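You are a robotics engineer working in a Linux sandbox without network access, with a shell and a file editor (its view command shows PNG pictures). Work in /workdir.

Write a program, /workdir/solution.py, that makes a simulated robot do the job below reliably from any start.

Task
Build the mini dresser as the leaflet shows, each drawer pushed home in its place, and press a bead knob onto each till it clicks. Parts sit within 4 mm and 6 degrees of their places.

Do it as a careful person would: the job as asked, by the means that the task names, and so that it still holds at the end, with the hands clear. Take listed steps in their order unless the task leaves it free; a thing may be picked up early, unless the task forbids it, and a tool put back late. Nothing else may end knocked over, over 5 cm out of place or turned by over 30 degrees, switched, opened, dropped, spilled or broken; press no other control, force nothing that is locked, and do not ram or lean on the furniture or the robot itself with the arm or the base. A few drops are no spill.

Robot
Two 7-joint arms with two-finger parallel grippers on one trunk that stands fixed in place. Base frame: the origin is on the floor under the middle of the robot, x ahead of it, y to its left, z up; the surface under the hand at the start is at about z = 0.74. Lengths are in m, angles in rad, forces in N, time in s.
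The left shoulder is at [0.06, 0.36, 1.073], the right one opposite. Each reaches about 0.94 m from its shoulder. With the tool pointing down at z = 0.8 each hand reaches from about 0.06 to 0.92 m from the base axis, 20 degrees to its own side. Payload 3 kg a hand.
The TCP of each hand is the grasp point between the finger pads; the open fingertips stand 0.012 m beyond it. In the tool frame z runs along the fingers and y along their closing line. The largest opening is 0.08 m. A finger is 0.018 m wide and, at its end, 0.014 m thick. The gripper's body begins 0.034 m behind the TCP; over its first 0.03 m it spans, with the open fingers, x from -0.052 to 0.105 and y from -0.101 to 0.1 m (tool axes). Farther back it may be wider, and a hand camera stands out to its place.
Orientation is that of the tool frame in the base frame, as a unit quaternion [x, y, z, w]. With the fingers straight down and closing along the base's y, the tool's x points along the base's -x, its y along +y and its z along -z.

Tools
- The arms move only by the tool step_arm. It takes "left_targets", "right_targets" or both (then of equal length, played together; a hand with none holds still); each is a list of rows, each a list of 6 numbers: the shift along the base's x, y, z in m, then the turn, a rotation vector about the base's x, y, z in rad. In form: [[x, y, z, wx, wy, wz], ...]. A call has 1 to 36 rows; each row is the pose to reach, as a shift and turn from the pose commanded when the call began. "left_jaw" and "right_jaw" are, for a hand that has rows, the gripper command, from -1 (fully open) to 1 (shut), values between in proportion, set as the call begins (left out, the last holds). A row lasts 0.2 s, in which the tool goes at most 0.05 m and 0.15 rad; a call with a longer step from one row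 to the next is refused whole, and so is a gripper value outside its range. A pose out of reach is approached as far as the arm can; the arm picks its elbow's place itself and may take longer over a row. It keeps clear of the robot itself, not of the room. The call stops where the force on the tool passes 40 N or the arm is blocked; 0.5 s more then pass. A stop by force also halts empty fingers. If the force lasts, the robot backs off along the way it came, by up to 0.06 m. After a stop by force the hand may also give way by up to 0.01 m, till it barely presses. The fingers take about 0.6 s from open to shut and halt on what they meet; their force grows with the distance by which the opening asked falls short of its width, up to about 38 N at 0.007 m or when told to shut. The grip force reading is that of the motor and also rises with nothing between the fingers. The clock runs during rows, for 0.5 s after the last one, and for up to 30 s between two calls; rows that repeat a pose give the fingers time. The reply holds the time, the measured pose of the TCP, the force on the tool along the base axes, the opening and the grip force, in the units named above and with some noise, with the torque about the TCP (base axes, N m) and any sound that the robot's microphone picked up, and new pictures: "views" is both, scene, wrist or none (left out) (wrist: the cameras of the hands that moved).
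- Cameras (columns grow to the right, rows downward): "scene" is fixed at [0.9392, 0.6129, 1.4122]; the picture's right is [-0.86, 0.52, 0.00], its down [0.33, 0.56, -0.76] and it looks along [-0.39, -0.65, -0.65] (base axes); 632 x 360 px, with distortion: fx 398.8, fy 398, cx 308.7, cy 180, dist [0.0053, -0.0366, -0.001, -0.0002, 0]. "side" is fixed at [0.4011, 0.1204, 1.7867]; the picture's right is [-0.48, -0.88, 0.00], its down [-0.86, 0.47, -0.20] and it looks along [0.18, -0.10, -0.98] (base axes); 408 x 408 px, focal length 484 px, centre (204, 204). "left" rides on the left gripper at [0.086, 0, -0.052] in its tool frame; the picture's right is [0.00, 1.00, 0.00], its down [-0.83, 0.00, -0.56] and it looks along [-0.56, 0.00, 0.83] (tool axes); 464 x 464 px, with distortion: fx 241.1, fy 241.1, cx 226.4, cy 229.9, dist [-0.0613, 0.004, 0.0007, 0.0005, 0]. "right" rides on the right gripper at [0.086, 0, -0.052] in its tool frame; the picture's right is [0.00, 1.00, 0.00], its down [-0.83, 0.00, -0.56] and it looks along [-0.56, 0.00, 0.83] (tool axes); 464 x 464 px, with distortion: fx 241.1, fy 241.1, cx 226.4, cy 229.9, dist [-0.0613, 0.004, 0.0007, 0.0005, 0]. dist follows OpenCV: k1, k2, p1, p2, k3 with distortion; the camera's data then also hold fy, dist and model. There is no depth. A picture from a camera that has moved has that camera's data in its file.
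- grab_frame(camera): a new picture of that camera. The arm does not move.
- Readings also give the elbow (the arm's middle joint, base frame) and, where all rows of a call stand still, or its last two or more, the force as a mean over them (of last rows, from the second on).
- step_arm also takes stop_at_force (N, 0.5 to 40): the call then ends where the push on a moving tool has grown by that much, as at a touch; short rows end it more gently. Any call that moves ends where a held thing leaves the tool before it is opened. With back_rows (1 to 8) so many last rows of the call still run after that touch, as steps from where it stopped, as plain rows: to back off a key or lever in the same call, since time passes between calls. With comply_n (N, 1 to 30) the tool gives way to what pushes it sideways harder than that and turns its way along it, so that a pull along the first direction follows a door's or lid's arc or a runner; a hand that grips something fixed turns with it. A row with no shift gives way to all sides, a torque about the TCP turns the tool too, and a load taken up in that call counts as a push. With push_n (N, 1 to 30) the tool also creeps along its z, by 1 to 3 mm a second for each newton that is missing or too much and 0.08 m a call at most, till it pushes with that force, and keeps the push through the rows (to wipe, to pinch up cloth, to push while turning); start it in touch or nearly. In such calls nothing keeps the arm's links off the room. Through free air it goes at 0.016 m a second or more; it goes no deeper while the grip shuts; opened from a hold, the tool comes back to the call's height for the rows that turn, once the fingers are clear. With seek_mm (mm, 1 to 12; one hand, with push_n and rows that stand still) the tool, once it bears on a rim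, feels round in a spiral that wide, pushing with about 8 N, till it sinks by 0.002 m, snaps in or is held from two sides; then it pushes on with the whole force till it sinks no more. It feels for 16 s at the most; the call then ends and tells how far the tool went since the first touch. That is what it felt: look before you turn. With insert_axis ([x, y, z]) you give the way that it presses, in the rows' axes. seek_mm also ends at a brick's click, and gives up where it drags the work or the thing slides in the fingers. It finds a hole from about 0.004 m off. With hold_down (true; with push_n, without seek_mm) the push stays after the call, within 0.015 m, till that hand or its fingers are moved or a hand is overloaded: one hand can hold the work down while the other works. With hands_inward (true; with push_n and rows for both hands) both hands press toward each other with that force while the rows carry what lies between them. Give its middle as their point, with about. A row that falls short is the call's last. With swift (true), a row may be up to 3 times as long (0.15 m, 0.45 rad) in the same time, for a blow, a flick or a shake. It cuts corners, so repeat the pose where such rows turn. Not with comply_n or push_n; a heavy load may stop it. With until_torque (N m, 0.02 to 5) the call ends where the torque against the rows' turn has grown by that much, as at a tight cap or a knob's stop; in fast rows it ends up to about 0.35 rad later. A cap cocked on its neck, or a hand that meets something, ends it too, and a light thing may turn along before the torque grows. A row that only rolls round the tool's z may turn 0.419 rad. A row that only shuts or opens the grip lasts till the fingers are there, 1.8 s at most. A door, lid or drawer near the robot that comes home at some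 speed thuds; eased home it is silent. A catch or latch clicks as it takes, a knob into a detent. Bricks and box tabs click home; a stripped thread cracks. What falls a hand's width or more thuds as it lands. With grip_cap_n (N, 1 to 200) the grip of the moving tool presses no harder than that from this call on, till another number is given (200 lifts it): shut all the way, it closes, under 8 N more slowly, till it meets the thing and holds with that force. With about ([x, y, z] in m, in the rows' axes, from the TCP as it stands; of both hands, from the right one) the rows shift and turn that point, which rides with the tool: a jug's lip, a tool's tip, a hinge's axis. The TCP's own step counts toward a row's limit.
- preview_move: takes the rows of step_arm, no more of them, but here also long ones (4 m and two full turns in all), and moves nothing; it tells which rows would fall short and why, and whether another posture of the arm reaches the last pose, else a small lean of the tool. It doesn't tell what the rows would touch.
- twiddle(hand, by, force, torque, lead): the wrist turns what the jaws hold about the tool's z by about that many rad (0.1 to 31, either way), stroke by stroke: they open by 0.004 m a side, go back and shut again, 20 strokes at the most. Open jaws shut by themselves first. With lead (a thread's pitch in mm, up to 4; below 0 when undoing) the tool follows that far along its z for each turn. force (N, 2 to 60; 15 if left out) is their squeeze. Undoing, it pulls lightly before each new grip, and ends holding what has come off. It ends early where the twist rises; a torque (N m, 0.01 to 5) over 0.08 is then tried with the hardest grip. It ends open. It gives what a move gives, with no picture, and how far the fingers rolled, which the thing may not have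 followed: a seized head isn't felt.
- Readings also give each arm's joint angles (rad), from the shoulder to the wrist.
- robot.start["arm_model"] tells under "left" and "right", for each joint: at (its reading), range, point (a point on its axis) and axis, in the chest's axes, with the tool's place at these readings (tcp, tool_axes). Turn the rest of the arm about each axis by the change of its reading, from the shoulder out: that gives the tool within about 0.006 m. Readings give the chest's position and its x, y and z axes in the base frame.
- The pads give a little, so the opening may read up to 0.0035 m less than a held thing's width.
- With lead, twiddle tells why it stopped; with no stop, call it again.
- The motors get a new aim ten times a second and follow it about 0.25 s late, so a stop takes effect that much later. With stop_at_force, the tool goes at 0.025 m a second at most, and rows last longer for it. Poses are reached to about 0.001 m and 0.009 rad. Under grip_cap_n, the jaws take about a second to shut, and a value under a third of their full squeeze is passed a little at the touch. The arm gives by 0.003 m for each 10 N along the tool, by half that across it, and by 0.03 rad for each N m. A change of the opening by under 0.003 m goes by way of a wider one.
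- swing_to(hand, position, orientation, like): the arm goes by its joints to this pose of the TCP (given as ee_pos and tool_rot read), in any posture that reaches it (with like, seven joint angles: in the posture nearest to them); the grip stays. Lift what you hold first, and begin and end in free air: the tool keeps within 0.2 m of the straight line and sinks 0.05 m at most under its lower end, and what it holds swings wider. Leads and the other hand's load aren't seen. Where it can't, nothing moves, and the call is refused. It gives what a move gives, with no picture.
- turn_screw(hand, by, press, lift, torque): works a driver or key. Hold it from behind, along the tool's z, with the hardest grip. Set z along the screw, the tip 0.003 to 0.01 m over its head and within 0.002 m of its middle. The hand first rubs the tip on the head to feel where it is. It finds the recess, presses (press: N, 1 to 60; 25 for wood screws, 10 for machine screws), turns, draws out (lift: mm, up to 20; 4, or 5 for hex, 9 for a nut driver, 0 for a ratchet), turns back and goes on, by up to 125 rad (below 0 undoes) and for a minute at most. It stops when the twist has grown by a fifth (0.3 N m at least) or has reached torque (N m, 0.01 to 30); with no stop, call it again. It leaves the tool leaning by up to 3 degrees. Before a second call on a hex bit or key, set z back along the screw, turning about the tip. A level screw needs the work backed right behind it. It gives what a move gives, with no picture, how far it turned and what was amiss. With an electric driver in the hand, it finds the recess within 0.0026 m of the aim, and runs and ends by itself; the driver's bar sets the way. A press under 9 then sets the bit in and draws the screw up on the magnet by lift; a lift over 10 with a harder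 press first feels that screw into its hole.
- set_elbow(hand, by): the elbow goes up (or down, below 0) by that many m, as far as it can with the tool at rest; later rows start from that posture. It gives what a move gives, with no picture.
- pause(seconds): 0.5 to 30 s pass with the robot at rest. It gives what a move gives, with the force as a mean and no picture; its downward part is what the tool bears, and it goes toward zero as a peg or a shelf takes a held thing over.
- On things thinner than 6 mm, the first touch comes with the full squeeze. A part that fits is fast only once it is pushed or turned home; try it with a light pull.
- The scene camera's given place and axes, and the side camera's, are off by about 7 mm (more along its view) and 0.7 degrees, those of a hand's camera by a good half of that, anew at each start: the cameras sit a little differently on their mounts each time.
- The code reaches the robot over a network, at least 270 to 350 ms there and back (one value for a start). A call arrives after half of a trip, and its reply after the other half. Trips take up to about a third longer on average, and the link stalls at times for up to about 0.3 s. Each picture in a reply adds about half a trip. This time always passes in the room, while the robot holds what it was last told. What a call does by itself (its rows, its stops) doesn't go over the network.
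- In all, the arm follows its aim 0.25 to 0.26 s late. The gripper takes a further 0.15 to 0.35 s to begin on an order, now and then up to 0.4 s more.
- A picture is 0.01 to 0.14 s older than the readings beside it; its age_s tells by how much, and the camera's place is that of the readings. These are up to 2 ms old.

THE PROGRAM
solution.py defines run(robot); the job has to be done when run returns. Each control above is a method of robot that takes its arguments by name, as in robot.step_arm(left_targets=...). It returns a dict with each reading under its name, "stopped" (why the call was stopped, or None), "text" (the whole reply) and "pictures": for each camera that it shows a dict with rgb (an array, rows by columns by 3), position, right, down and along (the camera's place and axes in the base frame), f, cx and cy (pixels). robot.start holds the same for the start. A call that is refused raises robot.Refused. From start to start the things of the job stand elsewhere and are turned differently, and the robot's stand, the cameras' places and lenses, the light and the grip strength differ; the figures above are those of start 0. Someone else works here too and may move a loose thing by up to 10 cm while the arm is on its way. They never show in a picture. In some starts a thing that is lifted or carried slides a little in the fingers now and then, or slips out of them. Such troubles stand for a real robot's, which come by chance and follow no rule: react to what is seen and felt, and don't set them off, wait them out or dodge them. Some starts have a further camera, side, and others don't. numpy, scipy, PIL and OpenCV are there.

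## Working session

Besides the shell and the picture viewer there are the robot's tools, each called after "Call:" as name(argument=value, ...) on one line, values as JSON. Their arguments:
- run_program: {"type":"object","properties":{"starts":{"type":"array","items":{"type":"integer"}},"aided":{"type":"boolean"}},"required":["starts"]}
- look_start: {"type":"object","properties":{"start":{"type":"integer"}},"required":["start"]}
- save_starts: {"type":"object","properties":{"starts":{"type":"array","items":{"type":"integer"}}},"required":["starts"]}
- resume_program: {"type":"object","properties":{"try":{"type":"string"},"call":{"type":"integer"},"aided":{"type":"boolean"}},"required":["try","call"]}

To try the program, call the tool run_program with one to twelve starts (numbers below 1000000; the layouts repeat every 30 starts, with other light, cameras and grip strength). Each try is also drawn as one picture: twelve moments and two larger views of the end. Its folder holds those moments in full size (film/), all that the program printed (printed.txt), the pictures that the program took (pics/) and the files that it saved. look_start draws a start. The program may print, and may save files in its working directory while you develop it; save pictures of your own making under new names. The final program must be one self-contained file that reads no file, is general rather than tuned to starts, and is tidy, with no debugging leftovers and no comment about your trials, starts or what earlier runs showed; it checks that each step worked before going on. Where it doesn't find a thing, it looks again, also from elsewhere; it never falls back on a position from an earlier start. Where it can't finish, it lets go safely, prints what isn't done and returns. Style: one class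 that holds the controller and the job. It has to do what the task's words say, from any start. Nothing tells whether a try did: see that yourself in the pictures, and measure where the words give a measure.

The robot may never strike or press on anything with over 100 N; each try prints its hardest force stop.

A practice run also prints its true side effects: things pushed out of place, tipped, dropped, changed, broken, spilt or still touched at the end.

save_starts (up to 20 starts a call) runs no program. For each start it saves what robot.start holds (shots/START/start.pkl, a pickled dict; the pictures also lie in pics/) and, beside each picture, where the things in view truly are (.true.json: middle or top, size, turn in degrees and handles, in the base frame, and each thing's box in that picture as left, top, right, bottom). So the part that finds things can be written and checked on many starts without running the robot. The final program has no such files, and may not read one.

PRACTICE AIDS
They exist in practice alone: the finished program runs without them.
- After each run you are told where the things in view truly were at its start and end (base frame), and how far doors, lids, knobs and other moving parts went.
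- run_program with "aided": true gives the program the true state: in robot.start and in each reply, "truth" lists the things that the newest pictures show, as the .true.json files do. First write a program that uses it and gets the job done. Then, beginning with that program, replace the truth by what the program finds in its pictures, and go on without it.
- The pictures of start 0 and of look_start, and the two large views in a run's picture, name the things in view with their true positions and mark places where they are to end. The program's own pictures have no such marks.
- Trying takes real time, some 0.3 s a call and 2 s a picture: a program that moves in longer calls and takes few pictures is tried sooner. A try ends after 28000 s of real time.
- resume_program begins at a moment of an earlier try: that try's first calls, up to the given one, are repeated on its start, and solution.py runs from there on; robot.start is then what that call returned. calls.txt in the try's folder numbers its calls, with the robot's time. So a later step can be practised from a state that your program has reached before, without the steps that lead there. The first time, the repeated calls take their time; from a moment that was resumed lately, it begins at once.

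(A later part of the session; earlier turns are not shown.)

View /workdir/w/a.png

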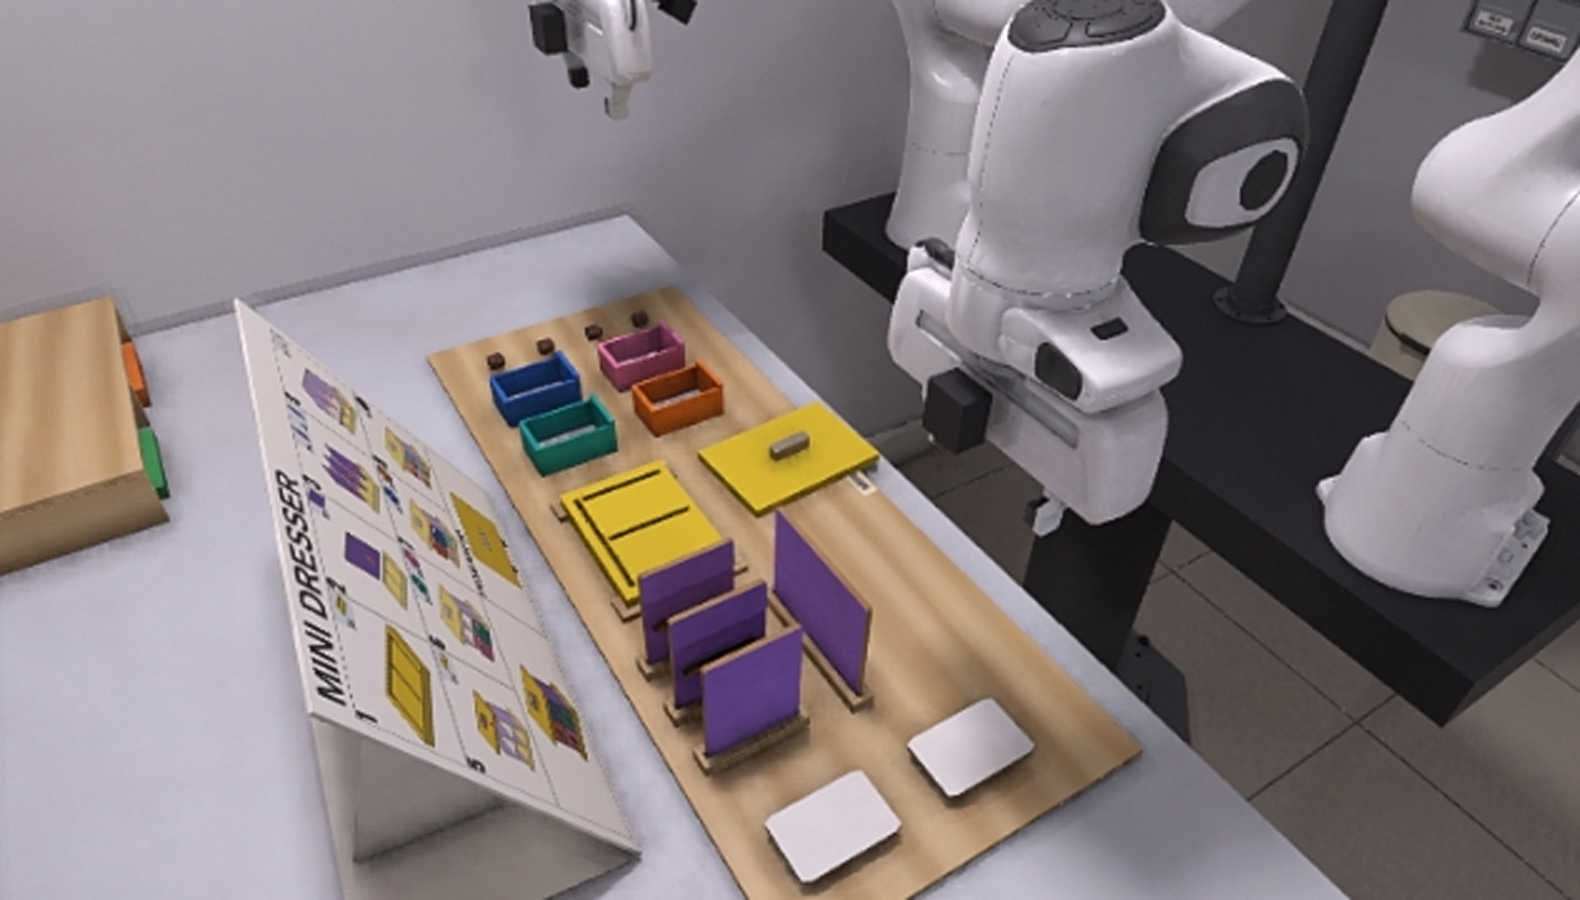

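View /workdir/w/b.png

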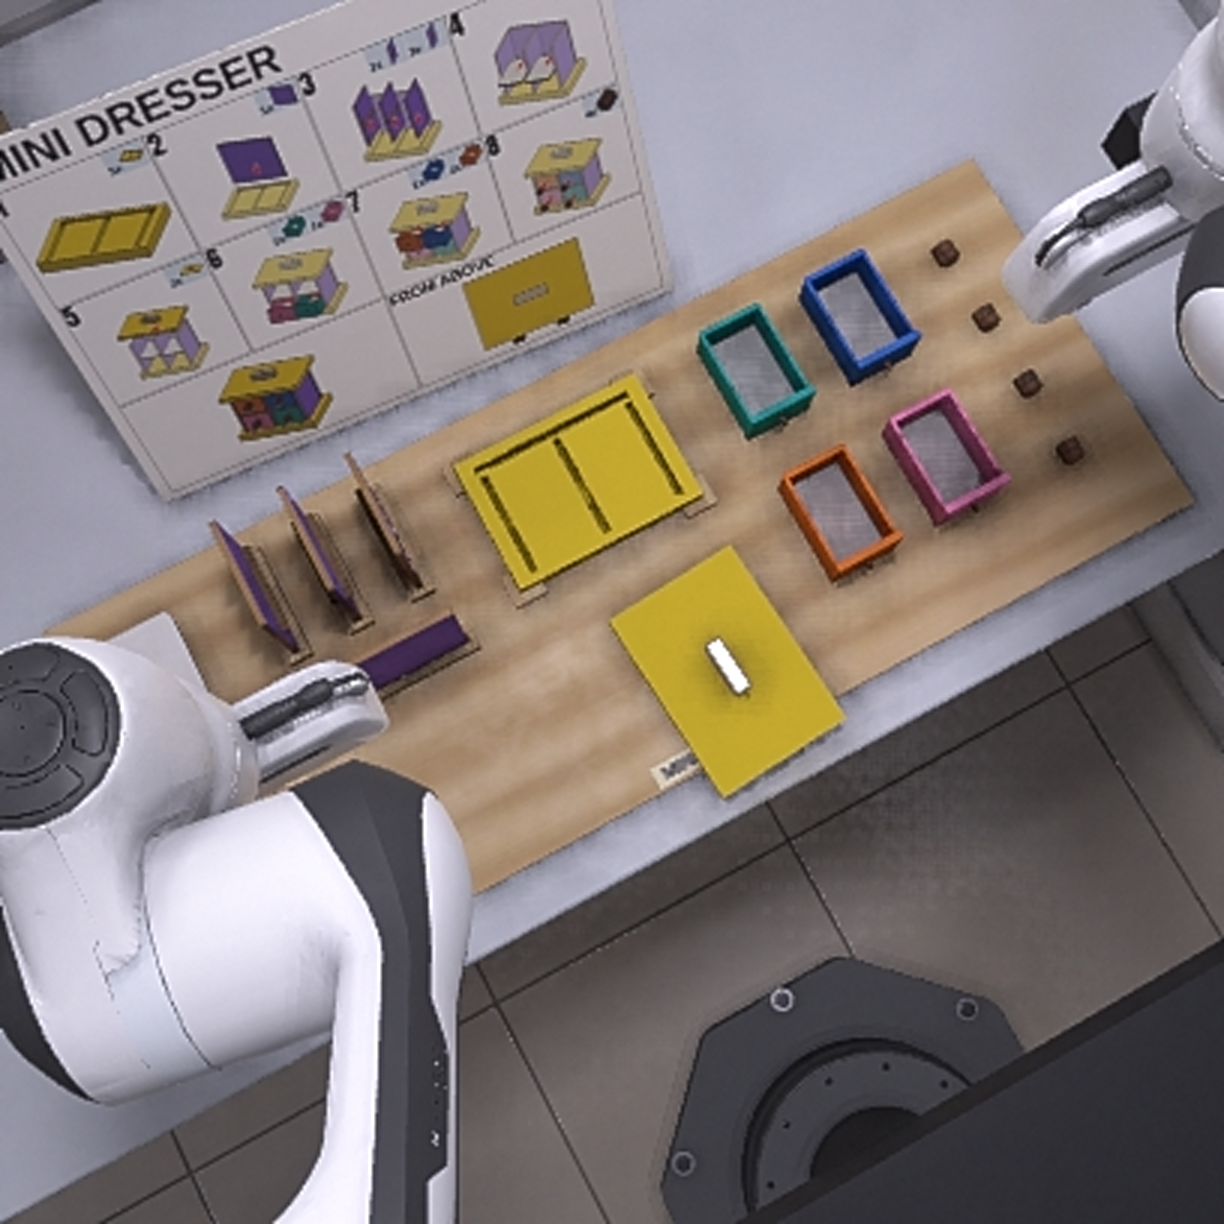

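View /workdir/w/c.png

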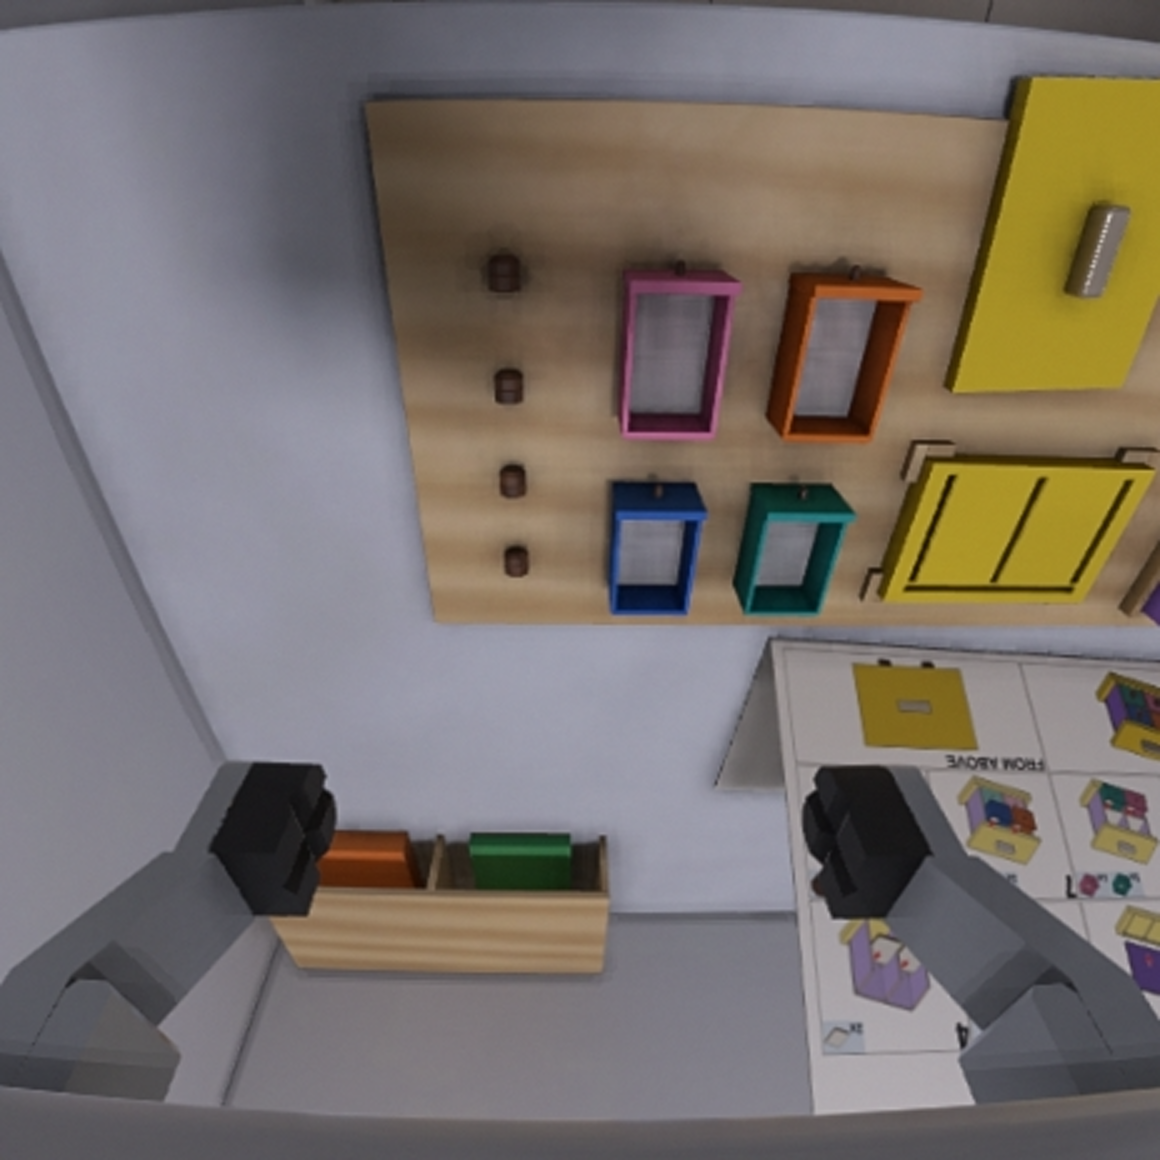

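```bash
cd /workdir; python3 - <<'E'
import json,pickle,glob
for s in range(30):
    d=pickle.load(open(f'shots/{s}/start.pkl','rb'))
    th={}
    for f in glob.glob(f'shots/{s}/pics/*.true.json'):
        for t in json.load(open(f))['things']:
            th[(t['name'],tuple(t['centre']))]=t
    print(s,list(d['pictures']),len(th),d['left_ee_pos'],d['right_ee_pos'],d['chest position'], d['pictures']['left']['rgb'].shape,d['pictures']['left']['f'],d['pictures']['scene']['rgb'].shape,d['pictures']['scene']['position'])
    if s<6:
        for k,t in sorted(th.items()): print('    ',t['name'],t['centre'],t['size'],t['yaw'],t['tilt'],t['foot_top_z'], {a:b for a,b in t.items() if a not in('name','centre','size','yaw','tilt','foot_top_z','box')})
E
python3 - <<'E'
import cv2,numpy as np
for k in range(3):
    ims=[cv2.resize(cv2.imread(f'/workdir/shots/{s}/pics/000_scene.png'),(632,360)) for s in range(k*10,k*10+10)]
    for i,im in enumerate(ims): cv2.putText(im,str(k*10+i),(5,25),0,0.9,(0,0,255),2)
    ims+= [np.zeros_like(ims[0])]*2
    cv2.imwrite(f'/workdir/w/m{k}.png',np.vstack([np.hstack(ims[i*3:i*3+3]) for i in range(4)]))
E
```

```text
0 ['scene', 'right', 'left', 'side'] 16 [0.5558, 0.2785, 0.9912] [0.5717, -0.3062, 1.0527] [0.0, 0.0002, 1.073] (464, 464, 3) 241.1 (360, 632, 3) [0.9392 0.6129 1.4122]
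     bead knob [0.532, -0.34, 0.756] [0.017, 0.017, 0.017] -90.0 90 [0.748, 0.765] {}
     bead knob [0.592, -0.34, 0.756] [0.017, 0.017, 0.017] -90.0 90 [0.748, 0.765] {}
     bead knob [0.652, -0.34, 0.756] [0.017, 0.017, 0.017] -90.0 90 [0.748, 0.765] {}
     bead knob [0.712, -0.34, 0.756] [0.017, 0.017, 0.017] -90.0 90 [0.748, 0.765] {}
     card drawer [0.568, -0.25, 0.769] [0.054, 0.042, 0.091] -90.0 90 [0.748, 0.79] {}
     card drawer [0.568, -0.16, 0.769] [0.054, 0.042, 0.091] -90.0 90 [0.748, 0.79] {}
     card drawer [0.693, -0.25, 0.769] [0.054, 0.042, 0.091] -90.0 90 [0.748, 0.79] {}
     card drawer [0.693, -0.16, 0.769] [0.054, 0.042, 0.091] -90.0 90 [0.748, 0.79] {}
     card shelf [0.575, 0.33, 0.759] [0.054, 0.083, 0.005] -90.0 0 [0.757, 0.762] {}
     card shelf [0.7, 0.33, 0.759] [0.054, 0.083, 0.005] -90.0 0 [0.757, 0.762] {}
     dresser top [0.51, -0.033, 0.761] [0.152, 0.106, 0.027] -176.0 0 [0.748, 0.775] {}
     middle panel [0.71, 0.185, 0.805] [0.08, 0.017, 0.114] 0.0 0 [0.748, 0.861] {}
     mini dresser board [0.615, -0.005, 0.75] [0.8, 0.32, 0.02] -90.0 0 [0.74, 0.76] {}
     side panel [0.71, 0.138, 0.805] [0.08, 0.011, 0.114] -180.0 0 [0.748, 0.861] {}
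     side panel [0.71, 0.232, 0.805] [0.08, 0.011, 0.114] 0.0 0 [0.748, 0.861] {}
     wide panel [0.62, 0.185, 0.805] [0.127, 0.005, 0.114] -90.0 0 [0.748, 0.861] {}
1 ['scene', 'right', 'left', 'side'] 16 [0.5668, 0.3627, 1.0962] [0.5285, -0.1254, 1.0242] [-0.0, -0.0, 1.073] (464, 464, 3) 241.1 (360, 632, 3) [0.2457 0.6919 1.4899]
     bead knob [0.432, -0.29, 0.756] [0.017, 0.017, 0.017] -90.0 90 [0.748, 0.765] {}
     bead knob [0.492, -0.29, 0.756] [0.017, 0.017, 0.017] -90.0 90 [0.748, 0.765] {}
     bead knob [0.552, -0.29, 0.756] [0.017, 0.017, 0.017] -90.0 90 [0.748, 0.765] {}
     bead knob [0.612, -0.29, 0.756] [0.017, 0.017, 0.017] -90.0 90 [0.748, 0.765] {}
     card drawer [0.468, -0.2, 0.769] [0.054, 0.042, 0.091] -90.0 90 [0.748, 0.79] {}
     card drawer [0.468, -0.11, 0.769] [0.054, 0.042, 0.091] -90.0 90 [0.748, 0.79] {}
     card drawer [0.593, -0.2, 0.769] [0.054, 0.042, 0.091] -90.0 90 [0.748, 0.79] {}
     card drawer [0.593, -0.11, 0.769] [0.054, 0.042, 0.091] -90.0 90 [0.748, 0.79] {}
     card shelf [0.475, 0.38, 0.759] [0.054, 0.083, 0.005] -90.0 0 [0.757, 0.762] {}
     card shelf [0.6, 0.38, 0.759] [0.054, 0.083, 0.005] -90.0 0 [0.757, 0.762] {}
     dresser top [0.409, 0.188, 0.761] [0.152, 0.106, 0.027] -91.0 0 [0.748, 0.775] {}
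     grooved plinth [0.585, 0.045, 0.757] [0.152, 0.106, 0.018] -90.0 0 [0.748, 0.766] {}
     middle panel [0.61, 0.235, 0.805] [0.08, 0.017, 0.114] 0.0 0 [0.748, 0.861] {}
     side panel [0.61, 0.188, 0.805] [0.08, 0.011, 0.114] -180.0 0 [0.748, 0.861] {}
     side panel [0.61, 0.282, 0.805] [0.08, 0.011, 0.114] 0.0 0 [0.748, 0.861] {}
     wide panel [0.52, 0.235, 0.805] [0.127, 0.005, 0.114] -90.0 0 [0.748, 0.861] {}
2 ['scene', 'right', 'left', 'side'] 16 [0.5678, 0.2809, 1.0497] [0.581, -0.1905, 1.0767] [0.0001, -0.0002, 1.0729] (464, 464, 3) 241.1 (360, 632, 3) [0.5347 1.1131 1.5382]
     bead knob [0.382, -0.29, 0.756] [0.017, 0.017, 0.017] -90.0 90 [0.748, 0.765] {}
     bead knob [0.442, -0.29, 0.756] [0.017, 0.017, 0.017] -90.0 90 [0.748, 0.765] {}
     bead knob [0.502, -0.29, 0.756] [0.017, 0.017, 0.017] -90.0 90 [0.748, 0.765] {}
     bead knob [0.562, -0.29, 0.756] [0.017, 0.017, 0.017] -90.0 90 [0.748, 0.765] {}
     card drawer [0.418, -0.2, 0.769] [0.054, 0.042, 0.091] -90.0 90 [0.748, 0.79] {}
     card drawer [0.418, -0.11, 0.769] [0.054, 0.042, 0.091] -90.0 90 [0.748, 0.79] {}
     card drawer [0.543, -0.2, 0.769] [0.054, 0.042, 0.091] -90.0 90 [0.748, 0.79] {}
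     card drawer [0.543, -0.11, 0.769] [0.054, 0.042, 0.091] -90.0 90 [0.748, 0.79] {}
     card shelf [0.425, 0.38, 0.759] [0.054, 0.083, 0.005] -90.0 0 [0.757, 0.762] {}
     card shelf [0.55, 0.38, 0.759] [0.054, 0.083, 0.005] -90.0 0 [0.757, 0.762] {}
     dresser top [0.338, 0.125, 0.761] [0.152, 0.106, 0.027] 87.0 0 [0.748, 0.775] {}
     middle panel [0.56, 0.235, 0.805] [0.08, 0.017, 0.114] 0.0 0 [0.748, 0.861] {}
     mini dresser leaflet [0.743, 0.083, 0.873] [0.42, 0.193, 0.265] -87.0 0 [0.74, 1.005] {}
     side panel [0.56, 0.188, 0.805] [0.08, 0.011, 0.114] -180.0 0 [0.748, 0.861] {}
     side panel [0.56, 0.282, 0.805] [0.08, 0.011, 0.114] 0.0 0 [0.748, 0.861] {}
     wide panel [0.47, 0.235, 0.805] [0.127, 0.005, 0.114] -90.0 0 [0.748, 0.861] {}
3 ['scene', 'right', 'left', 'side'] 16 [0.5635, 0.2334, 0.9942] [0.6776, -0.1701, 0.9987] [-0.0001, 0.0002, 1.0729] (464, 464, 3) 241.1 (360, 632, 3) [ 1.0586 -0.145   1.6413]
     bead knob [0.581, -0.29, 0.756] [0.017, 0.017, 0.017] -90.0 90 [0.748, 0.765] {}
     bead knob [0.641, -0.29, 0.756] [0.017, 0.017, 0.017] -90.0 90 [0.748, 0.765] {}
     bead knob [0.701, -0.29, 0.756] [0.017, 0.017, 0.017] -90.0 90 [0.748, 0.765] {}
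     bead knob [0.761, -0.29, 0.756] [0.017, 0.017, 0.017] -90.0 90 [0.748, 0.765] {}
     card drawer [0.618, -0.2, 0.769] [0.054, 0.042, 0.091] -90.0 90 [0.748, 0.79] {}
     card drawer [0.618, -0.11, 0.769] [0.054, 0.042, 0.091] -90.0 90 [0.748, 0.79] {}
     card drawer [0.743, -0.2, 0.769] [0.054, 0.042, 0.091] -90.0 90 [0.748, 0.79] {}
     card drawer [0.743, -0.11, 0.769] [0.054, 0.042, 0.091] -90.0 90 [0.748, 0.79] {}
     card shelf [0.625, 0.38, 0.759] [0.054, 0.083, 0.005] -90.0 0 [0.757, 0.762] {}
     card shelf [0.75, 0.38, 0.759] [0.054, 0.083, 0.005] -90.0 0 [0.757, 0.762] {}
     dresser top [0.572, 0.07, 0.761] [0.152, 0.106, 0.027] -27.0 0 [0.748, 0.775] {}
     middle panel [0.76, 0.235, 0.805] [0.08, 0.017, 0.114] 0.0 0 [0.748, 0.861] {}
     mini dresser board [0.665, 0.045, 0.75] [0.8, 0.32, 0.02] -90.0 0 [0.74, 0.76] {}
     side panel [0.76, 0.188, 0.805] [0.08, 0.011, 0.114] -180.0 0 [0.748, 0.861] {}
     side panel [0.76, 0.282, 0.805] [0.08, 0.011, 0.114] 0.0 0 [0.748, 0.861] {}
     wide panel [0.67, 0.235, 0.805] [0.127, 0.005, 0.114] -90.0 0 [0.748, 0.861] {}
4 ['scene', 'right', 'left', 'side'] 16 [0.4667, 0.3091, 1.017] [0.5564, -0.1887, 1.0295] [0.0001, 0.0001, 1.0731] (464, 464, 3) 241.1 (360, 632, 3) [0.8933 0.6267 1.4635]
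     bead knob [0.432, -0.24, 0.756] [0.017, 0.017, 0.017] -90.0 90 [0.748, 0.765] {}
     bead knob [0.492, -0.24, 0.756] [0.017, 0.017, 0.017] -90.0 90 [0.748, 0.765] {}
     bead knob [0.552, -0.24, 0.756] [0.017, 0.017, 0.017] -90.0 90 [0.748, 0.765] {}
     bead knob [0.612, -0.24, 0.756] [0.017, 0.017, 0.017] -90.0 90 [0.748, 0.765] {}
     card drawer [0.468, -0.15, 0.769] [0.054, 0.042, 0.091] -90.0 90 [0.748, 0.79] {}
     card drawer [0.468, -0.06, 0.769] [0.054, 0.042, 0.091] -90.0 90 [0.748, 0.79] {}
     card drawer [0.593, -0.15, 0.769] [0.054, 0.042, 0.091] -90.0 90 [0.748, 0.79] {}
     card drawer [0.593, -0.06, 0.769] [0.054, 0.042, 0.091] -90.0 90 [0.748, 0.79] {}
     card shelf [0.475, 0.43, 0.759] [0.054, 0.083, 0.005] -90.0 0 [0.757, 0.762] {}
     card shelf [0.6, 0.43, 0.759] [0.054, 0.083, 0.005] -90.0 0 [0.757, 0.762] {}
     dresser top [0.415, 0.075, 0.761] [0.152, 0.106, 0.027] -162.0 0 [0.748, 0.775] {}
     middle panel [0.61, 0.285, 0.805] [0.08, 0.017, 0.114] 0.0 0 [0.748, 0.861] {}
     mini dresser board [0.515, 0.095, 0.75] [0.8, 0.32, 0.02] -90.0 0 [0.74, 0.76] {}
     side panel [0.61, 0.238, 0.805] [0.08, 0.011, 0.114] -180.0 0 [0.748, 0.861] {}
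     side panel [0.61, 0.332, 0.805] [0.08, 0.011, 0.114] 0.0 0 [0.748, 0.861] {}
     wide panel [0.52, 0.285, 0.805] [0.127, 0.005, 0.114] -90.0 0 [0.748, 0.861] {}
5 ['scene', 'right', 'left', 'side'] 16 [0.4969, 0.4286, 1.0629] [0.407, -0.0546, 1.0776] [-0.0002, 0.0, 1.0731] (464, 464, 3) 241.1 (360, 632, 3) [0.1398 0.7226 1.4922]
     bead knob [0.381, -0.24, 0.756] [0.017, 0.017, 0.017] -90.0 90 [0.748, 0.765] {}
     bead knob [0.441, -0.24, 0.756] [0.017, 0.017, 0.017] -90.0 90 [0.748, 0.765] {}
     bead knob [0.501, -0.24, 0.756] [0.017, 0.017, 0.017] -90.0 90 [0.748, 0.765] {}
     bead knob [0.561, -0.24, 0.756] [0.017, 0.017, 0.017] -90.0 90 [0.748, 0.765] {}
     card drawer [0.418, -0.15, 0.769] [0.054, 0.042, 0.091] -90.0 90 [0.748, 0.79] {}
     card drawer [0.418, -0.06, 0.769] [0.054, 0.042, 0.091] -90.0 90 [0.748, 0.79] {}
     card drawer [0.543, -0.15, 0.769] [0.054, 0.042, 0.091] -90.0 90 [0.748, 0.79] {}
     card drawer [0.543, -0.06, 0.769] [0.054, 0.042, 0.091] -90.0 90 [0.748, 0.79] {}
     card shelf [0.425, 0.43, 0.759] [0.054, 0.083, 0.005] -90.0 0 [0.757, 0.762] {}
     card shelf [0.55, 0.43, 0.759] [0.054, 0.083, 0.005] -90.0 0 [0.757, 0.762] {}
     dresser top [0.385, 0.259, 0.761] [0.152, 0.106, 0.027] 87.0 0 [0.748, 0.775] {}
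     middle panel [0.56, 0.285, 0.805] [0.08, 0.017, 0.114] 0.0 0 [0.748, 0.861] {}
     mini dresser board [0.465, 0.095, 0.75] [0.8, 0.32, 0.02] -90.0 0 [0.74, 0.76] {}
     side panel [0.56, 0.238, 0.805] [0.08, 0.011, 0.114] -180.0 0 [0.748, 0.861] {}
     side panel [0.56, 0.332, 0.805] [0.08, 0.011, 0.114] 0.0 0 [0.748, 0.861] {}
     wide panel [0.47, 0.285, 0.805] [0.127, 0.005, 0.114] -90.0 0 [0.748, 0.861] {}
6 ['scene', 'right', 'left', 'side'] 16 [0.448, 0.3181, 1.0048] [0.6699, -0.1528, 1.0512] [-0.0, 0.0, 1.073] (464, 464, 3) 241.1 (360, 632, 3) [0.9706 0.5637 1.4915]
7 ['scene', 'right', 'left', 'side'] 16 [0.5175, 0.3761, 1.0699] [0.658, -0.1306, 0.9897] [0.0, 0.0002, 1.073] (464, 464, 3) 241.1 (360, 632, 3) [-0.2947  1.2972  1.7906]
8 ['scene', 'right', 'left', 'side'] 16 [0.5329, 0.2759, 1.0289] [0.5193, -0.1776, 1.0243] [-0.0001, -0.0, 1.0731] (464, 464, 3) 241.1 (360, 632, 3) [ 1.1257 -0.0516  1.6072]
9 ['scene', 'right', 'left', 'side'] 16 [0.5345, 0.2747, 1.0] [0.58, -0.2841, 1.0591] [0.0, -0.0001, 1.073] (464, 464, 3) 241.1 (360, 632, 3) [ 0.8929 -0.4522  1.5225]
10 ['scene', 'right', 'left', 'side'] 16 [0.5327, 0.4124, 1.0523] [0.48, -0.071, 1.0155] [-0.0, -0.0001, 1.0729] (464, 464, 3) 241.1 (360, 632, 3) [ 0.8674 -0.331   1.5576]
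11 ['scene', 'right', 'left', 'side'] 16 [0.5919, 0.3572, 1.0063] [0.6428, -0.1312, 1.0526] [0.0, 0.0, 1.073] (464, 464, 3) 241.1 (360, 632, 3) [ 1.1536 -0.106   1.5583]
12 ['scene', 'right', 'left', 'side'] 16 [0.4794, 0.356, 1.0907] [0.6177, -0.117, 1.0348] [0.0001, 0.0002, 1.0728] (464, 464, 3) 241.1 (360, 632, 3) [0.9977 0.0309 1.6383]
13 ['scene', 'right', 'left', 'side'] 16 [0.5008, 0.1617, 1.0495] [0.5638, -0.3458, 1.0188] [0.0001, 0.0, 1.0728] (464, 464, 3) 241.1 (360, 632, 3) [0.9005 0.7026 1.7808]
14 ['scene', 'right', 'left', 'side'] 16 [0.5385, 0.3061, 1.0937] [0.6254, -0.2841, 0.9892] [-0.0001, 0.0, 1.0731] (464, 464, 3) 241.1 (360, 632, 3) [-0.0165  0.5445  1.4108]
15 ['scene', 'right', 'left', 'side'] 16 [0.505, 0.2048, 1.0486] [0.481, -0.2238, 0.9989] [0.0, -0.0001, 1.073] (464, 464, 3) 241.1 (360, 632, 3) [ 1.0841 -0.1832  1.5698]
16 ['scene', 'right', 'left', 'side'] 16 [0.506, 0.3723, 1.0868] [0.5031, -0.1154, 1.0376] [-0.0002, 0.0001, 1.0731] (464, 464, 3) 241.1 (360, 632, 3) [-0.0646  0.6851  1.3439]
17 ['scene', 'right', 'left', 'side'] 16 [0.4561, 0.2853, 1.0779] [0.5286, -0.1258, 1.0841] [-0.0002, -0.0, 1.0731] (464, 464, 3) 241.1 (360, 632, 3) [0.0537 0.6498 1.3492]
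18 ['scene', 'right', 'left', 'side'] 16 [0.5899, 0.3401, 1.0953] [0.6242, -0.1247, 1.0101] [0.0001, 0.0001, 1.0731] (464, 464, 3) 241.1 (360, 632, 3) [0.2323 0.7472 1.3876]
19 ['scene', 'right', 'left', 'side'] 16 [0.5348, 0.3145, 0.9924] [0.6388, -0.1112, 1.0243] [0.0002, -0.0, 1.0732] (464, 464, 3) 241.1 (360, 632, 3) [0.2013 0.746  1.4324]
20 ['scene', 'right', 'left', 'side'] 16 [0.4262, 0.3326, 0.9987] [0.5143, -0.1055, 1.0799] [0.0001, 0.0, 1.0732] (464, 464, 3) 241.1 (360, 632, 3) [0.6314 0.6584 1.5918]
21 ['scene', 'right', 'left', 'side'] 16 [0.5598, 0.2449, 0.9997] [0.5393, -0.2558, 1.0113] [0.0, -0.0, 1.073] (464, 464, 3) 241.1 (360, 632, 3) [1.1304 0.1116 1.5948]
22 ['scene', 'right', 'left', 'side'] 16 [0.5454, 0.2193, 1.013] [0.5839, -0.1736, 1.0819] [0.0, 0.0001, 1.0732] (464, 464, 3) 241.1 (360, 632, 3) [0.9466 0.0347 1.6102]
23 ['scene', 'right', 'left', 'side'] 16 [0.5856, 0.2614, 1.0889] [0.6214, -0.1384, 1.0364] [0.0, -0.0, 1.0732] (464, 464, 3) 241.1 (360, 632, 3) [0.2116 0.7076 1.4171]
24 ['scene', 'right', 'left', 'side'] 16 [0.515, 0.2857, 1.0153] [0.5481, -0.1661, 1.0702] [-0.0001, 0.0, 1.0729] (464, 464, 3) 241.1 (360, 632, 3) [ 1.1498 -0.15    1.5665]
25 ['scene', 'right', 'left', 'side'] 16 [0.4628, 0.3158, 1.0597] [0.4805, -0.0671, 1.0361] [-0.0001, 0.0, 1.073] (464, 464, 3) 241.1 (360, 632, 3) [0.7181 0.5439 1.6103]
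26 ['scene', 'right', 'left', 'side'] 16 [0.6308, 0.2022, 1.0491] [0.4574, -0.2836, 1.0676] [-0.0, 0.0, 1.0731] (464, 464, 3) 241.1 (360, 632, 3) [0.2534 0.8532 1.7354]
27 ['scene', 'right', 'left', 'side'] 16 [0.4847, 0.282, 1.0492] [0.4892, -0.1767, 1.0635] [-0.0, 0.0001, 1.073] (464, 464, 3) 241.1 (360, 632, 3) [1.0816 0.4584 1.5239]
28 ['scene', 'right', 'left', 'side'] 16 [0.6185, 0.313, 1.015] [0.5098, -0.1231, 1.0285] [0.0, 0.0001, 1.073] (464, 464, 3) 241.1 (360, 632, 3) [0.2341 0.6742 1.4991]
29 ['scene', 'right', 'left', 'side'] 16 [0.5827, 0.371, 1.0737] [0.5234, -0.152, 1.0464] [-0.0, -0.0, 1.073] (464, 464, 3) 241.1 (360, 632, 3) [0.1245 0.7017 1.4975]
```

View /workdir/w/m0.png

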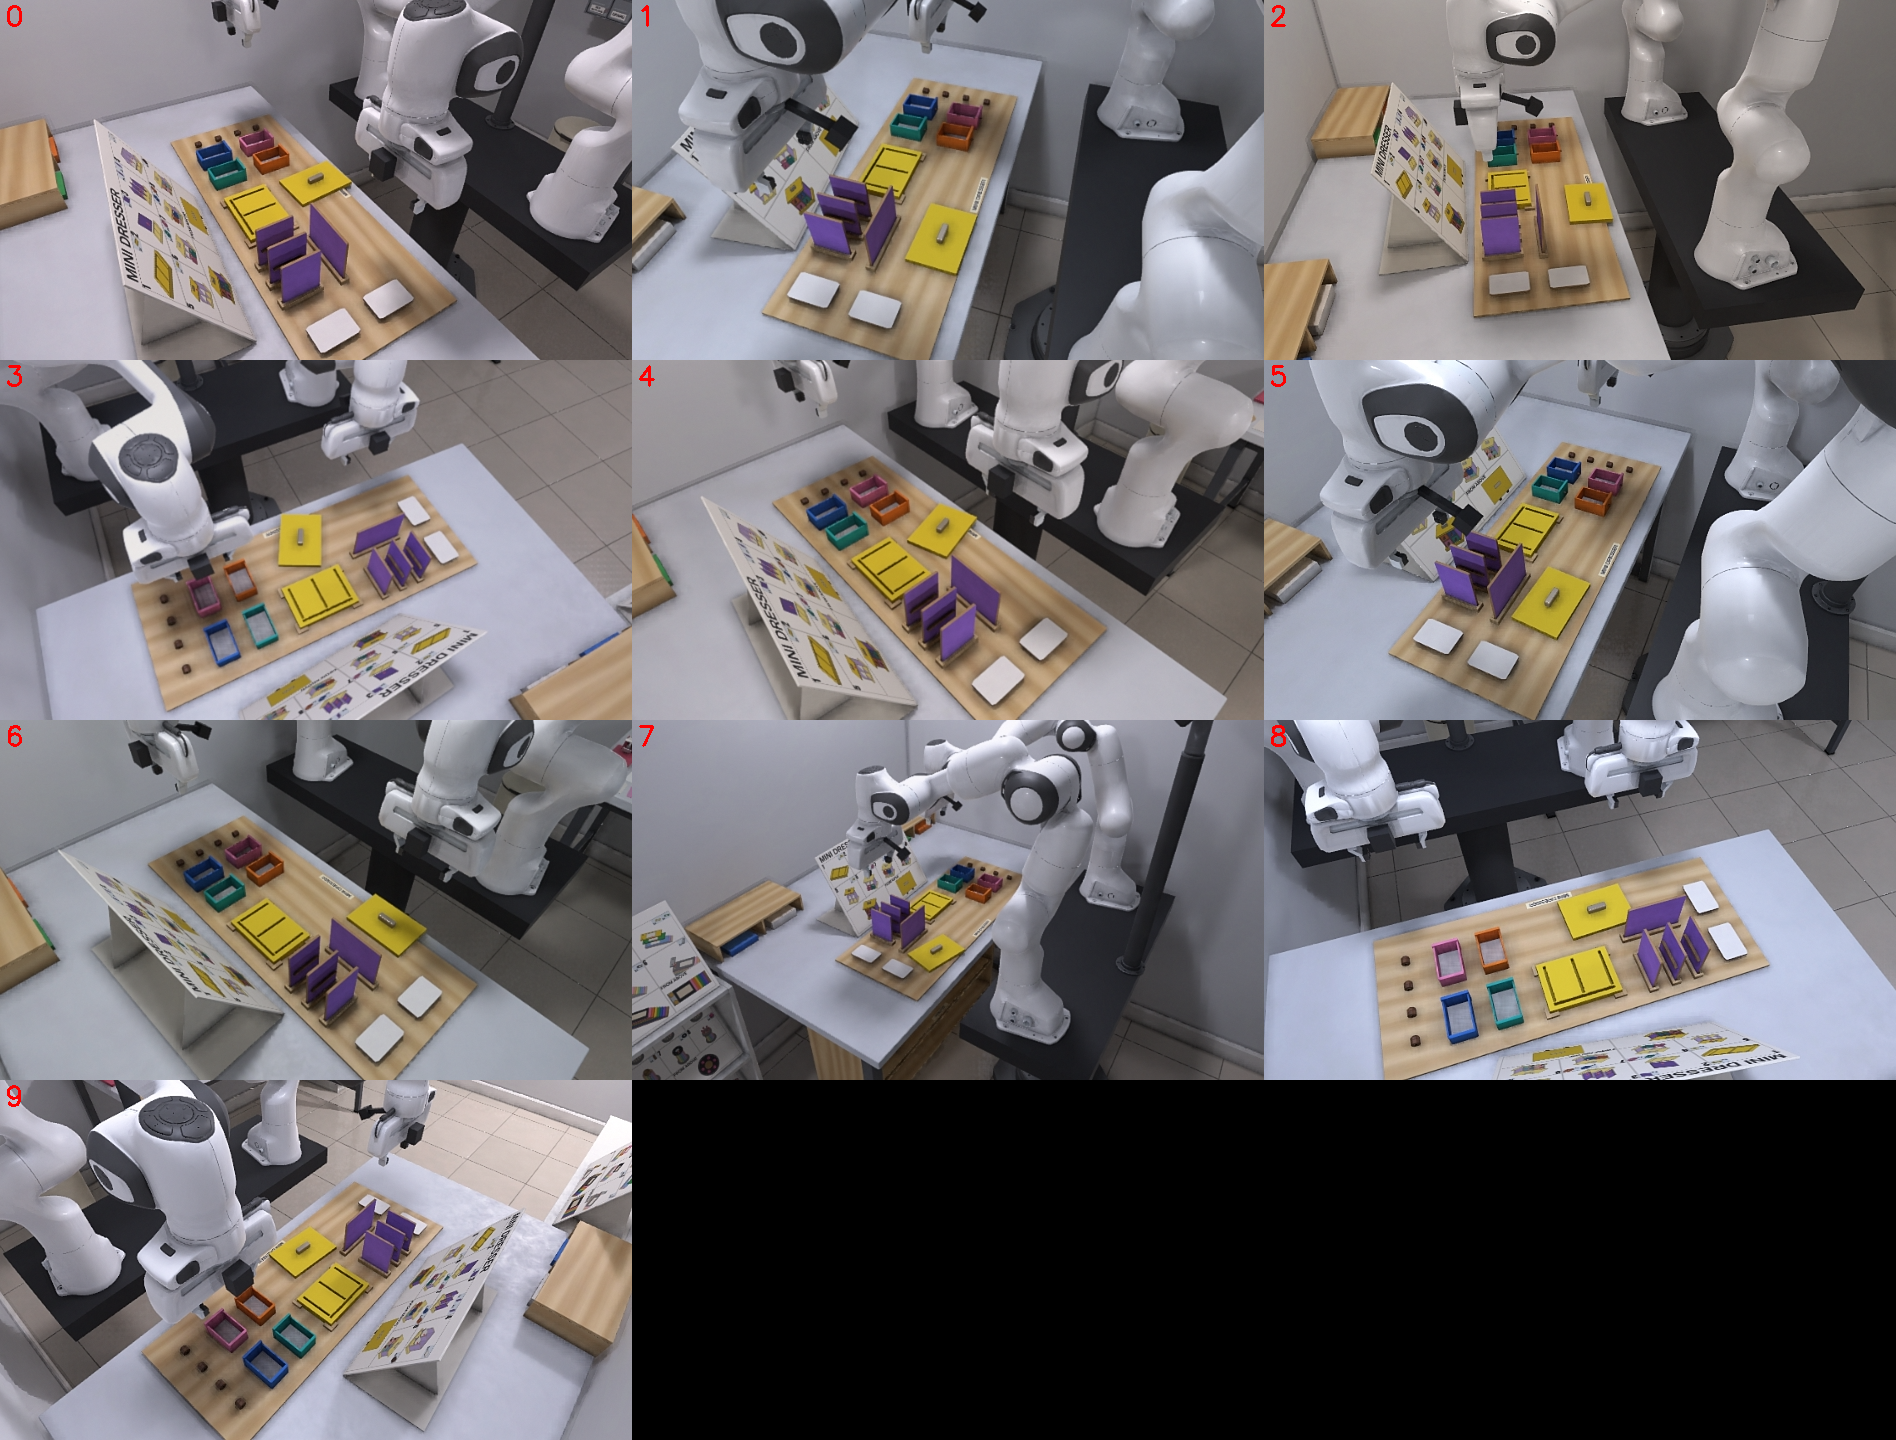

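```bash
cd /workdir; python3 - <<'E'
import json,pickle,glob,numpy as np
for s in range(30):
    th={}
    for f in glob.glob(f'shots/{s}/pics/*.true.json'):
        for t in json.load(open(f))['things']:
            th[(t['name'],tuple(t['centre']))]=t
    T=list(th.values())
    mp=[t for t in T if t['name']=='middle panel'][0]
    o=np.array(mp['centre'])-[0.025,0.19,0.805]
    top=[t for t in T if t['name']=='dresser top'][0]
    sig=sorted([(t['name'][:6],tuple(np.round(np.array(t['centre'][:2])-o[:2],3).tolist()),t['yaw']) for t in T if t['name'] not in('dresser top',) and 'mini' not in t['name'] and 'plinth' not in t['name']])
    if s==0: ref=sig; print(sig)
    dev=max(max(abs(a[1][0]-b[1][0]),abs(a[1][1]-b[1][1]),abs(a[2]-b[2])) for a,b in zip(sig,ref))
    print(s,'plinth',o.round(3),'dev',round(dev,3),len(sig),'top',(np.array(top['centre'])-o).round(3),top['yaw'],[(t['name'],(np.array(t['centre'])-o).round(3).tolist(),t['yaw']) for t in T if 'leaf' in t['name'] or 'plinth' in t['name'] or t['name'][:4] not in('mini','card','bead','side','midd','wide','dres')])
E
```

```text
[('bead k', (-0.153, -0.335), -90.0), ('bead k', (-0.093, -0.335), -90.0), ('bead k', (-0.033, -0.335), -90.0), ('bead k', (0.027, -0.335), -90.0), ('card d', (-0.117, -0.245), -90.0), ('card d', (-0.117, -0.155), -90.0), ('card d', (0.008, -0.245), -90.0), ('card d', (0.008, -0.155), -90.0), ('card s', (-0.11, 0.335), -90.0), ('card s', (0.015, 0.335), -90.0), ('middle', (0.025, 0.19), 0.0), ('side p', (0.025, 0.143), -180.0), ('side p', (0.025, 0.237), 0.0), ('wide p', (-0.065, 0.19), -90.0)]
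0 plinth [ 0.685 -0.005  0.   ] dev 0.0 14 top [-0.175 -0.028  0.761] -176.0 []
1 plinth [0.585 0.045 0.   ] dev 0.0 14 top [-0.176  0.143  0.761] -91.0 [('grooved plinth', [0.0, 0.0, 0.757], -90.0)]
2 plinth [0.535 0.045 0.   ] dev 0.0 14 top [-0.197  0.08   0.761] 87.0 [('mini dresser leaflet', [0.208, 0.038, 0.873], -87.0)]
3 plinth [0.735 0.045 0.   ] dev 0.001 14 top [-0.163  0.025  0.761] -27.0 []
4 plinth [0.585 0.095 0.   ] dev 0.0 14 top [-0.17  -0.02   0.761] -162.0 []
5 plinth [0.535 0.095 0.   ] dev 0.001 14 top [-0.15   0.164  0.761] 87.0 []
6 plinth [0.635 0.095 0.   ] dev 0.001 14 top [-0.211  0.167  0.761] 91.0 [('mini dresser leaflet', [0.212, -0.033, 0.873], -87.0)]
7 plinth [0.535 0.095 0.   ] dev 0.001 14 top [-0.163  0.2    0.761] 75.0 [('mini dresser leaflet', [0.204, 0.064, 0.873], -89.0)]
8 plinth [0.735 0.095 0.   ] dev 0.001 14 top [-0.151  0.093  0.761] -87.0 []
9 plinth [ 0.585 -0.005  0.   ] dev 0.001 14 top [-0.151  0.057  0.761] -96.0 []
10 plinth [0.585 0.095 0.   ] dev 0.0 14 top [-0.16  -0.003  0.761] -20.0 []
11 plinth [0.735 0.095 0.   ] dev 0.001 14 top [-0.19   0.134  0.761] 78.0 []
12 plinth [0.635 0.095 0.   ] dev 0.001 14 top [-0.172  0.115  0.761] 143.0 [('grooved plinth', [0.0, 0.0, 0.757], -90.0)]
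13 plinth [ 0.585 -0.055  0.   ] dev 0.0 14 top [-0.163  0.19   0.761] -90.0 []
14 plinth [ 0.585 -0.005  0.   ] dev 0.0 14 top [-0.163  0.19   0.761] -90.0 [('grooved plinth', [0.0, 0.0, 0.757], -90.0)]
15 plinth [0.685 0.045 0.   ] dev 0.0 14 top [-0.16  -0.01   0.761] 119.0 []
16 plinth [0.585 0.095 0.   ] dev 0.0 14 top [-0.17   0.151  0.761] -129.0 [('grooved plinth', [0.0, 0.0, 0.757], -90.0)]
17 plinth [0.685 0.045 0.   ] dev 0.0 14 top [-0.176  0.146  0.761] 31.0 []
18 plinth [0.635 0.045 0.   ] dev 0.0 14 top [-0.163  0.19   0.761] -90.0 [('grooved plinth', [0.0, 0.0, 0.757], -90.0)]
19 plinth [0.535 0.045 0.   ] dev 0.001 14 top [-0.163  0.19   0.761] -90.0 [('mini dresser leaflet', [0.216, -0.013, 0.873], -91.0)]
20 plinth [0.635 0.095 0.   ] dev 0.0 14 top [-0.176  0.159  0.761] -146.0 []
21 plinth [ 0.735 -0.055  0.   ] dev 0.0 14 top [-0.184  0.206  0.761] -103.0 []
22 plinth [0.535 0.045 0.   ] dev 0.0 14 top [-0.124 -0.029  0.761] -94.0 [('grooved plinth', [0.0, 0.0, 0.757], -90.0)]
23 plinth [0.685 0.045 0.   ] dev 0.001 14 top [-0.193  0.206  0.761] -81.0 [('grooved plinth', [0.0, 0.0, 0.757], -90.0)]
24 plinth [0.735 0.045 0.   ] dev 0.001 14 top [-0.163  0.19   0.761] -90.0 []
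25 plinth [0.535 0.095 0.   ] dev 0.0 14 top [-0.183  0.131  0.761] -170.0 [('grooved plinth', [0.0, 0.0, 0.757], -90.0)]
26 plinth [ 0.585 -0.055  0.   ] dev 0.0 14 top [-0.172  0.124  0.761] 12.0 [('mini dresser leaflet', [0.23, 0.032, 0.873], -86.0)]
27 plinth [0.735 0.045 0.   ] dev 0.0 14 top [-0.196  0.097  0.761] -98.0 []
28 plinth [0.585 0.045 0.   ] dev 0.0 14 top [-0.151  0.069  0.761] -75.0 [('grooved plinth', [0.0, 0.0, 0.757], -90.0)]
29 plinth [0.535 0.095 0.   ] dev 0.0 14 top [-0.186  0.107  0.761] -109.0 [('grooved plinth', [0.0, 0.0, 0.757], -90.0)]
```

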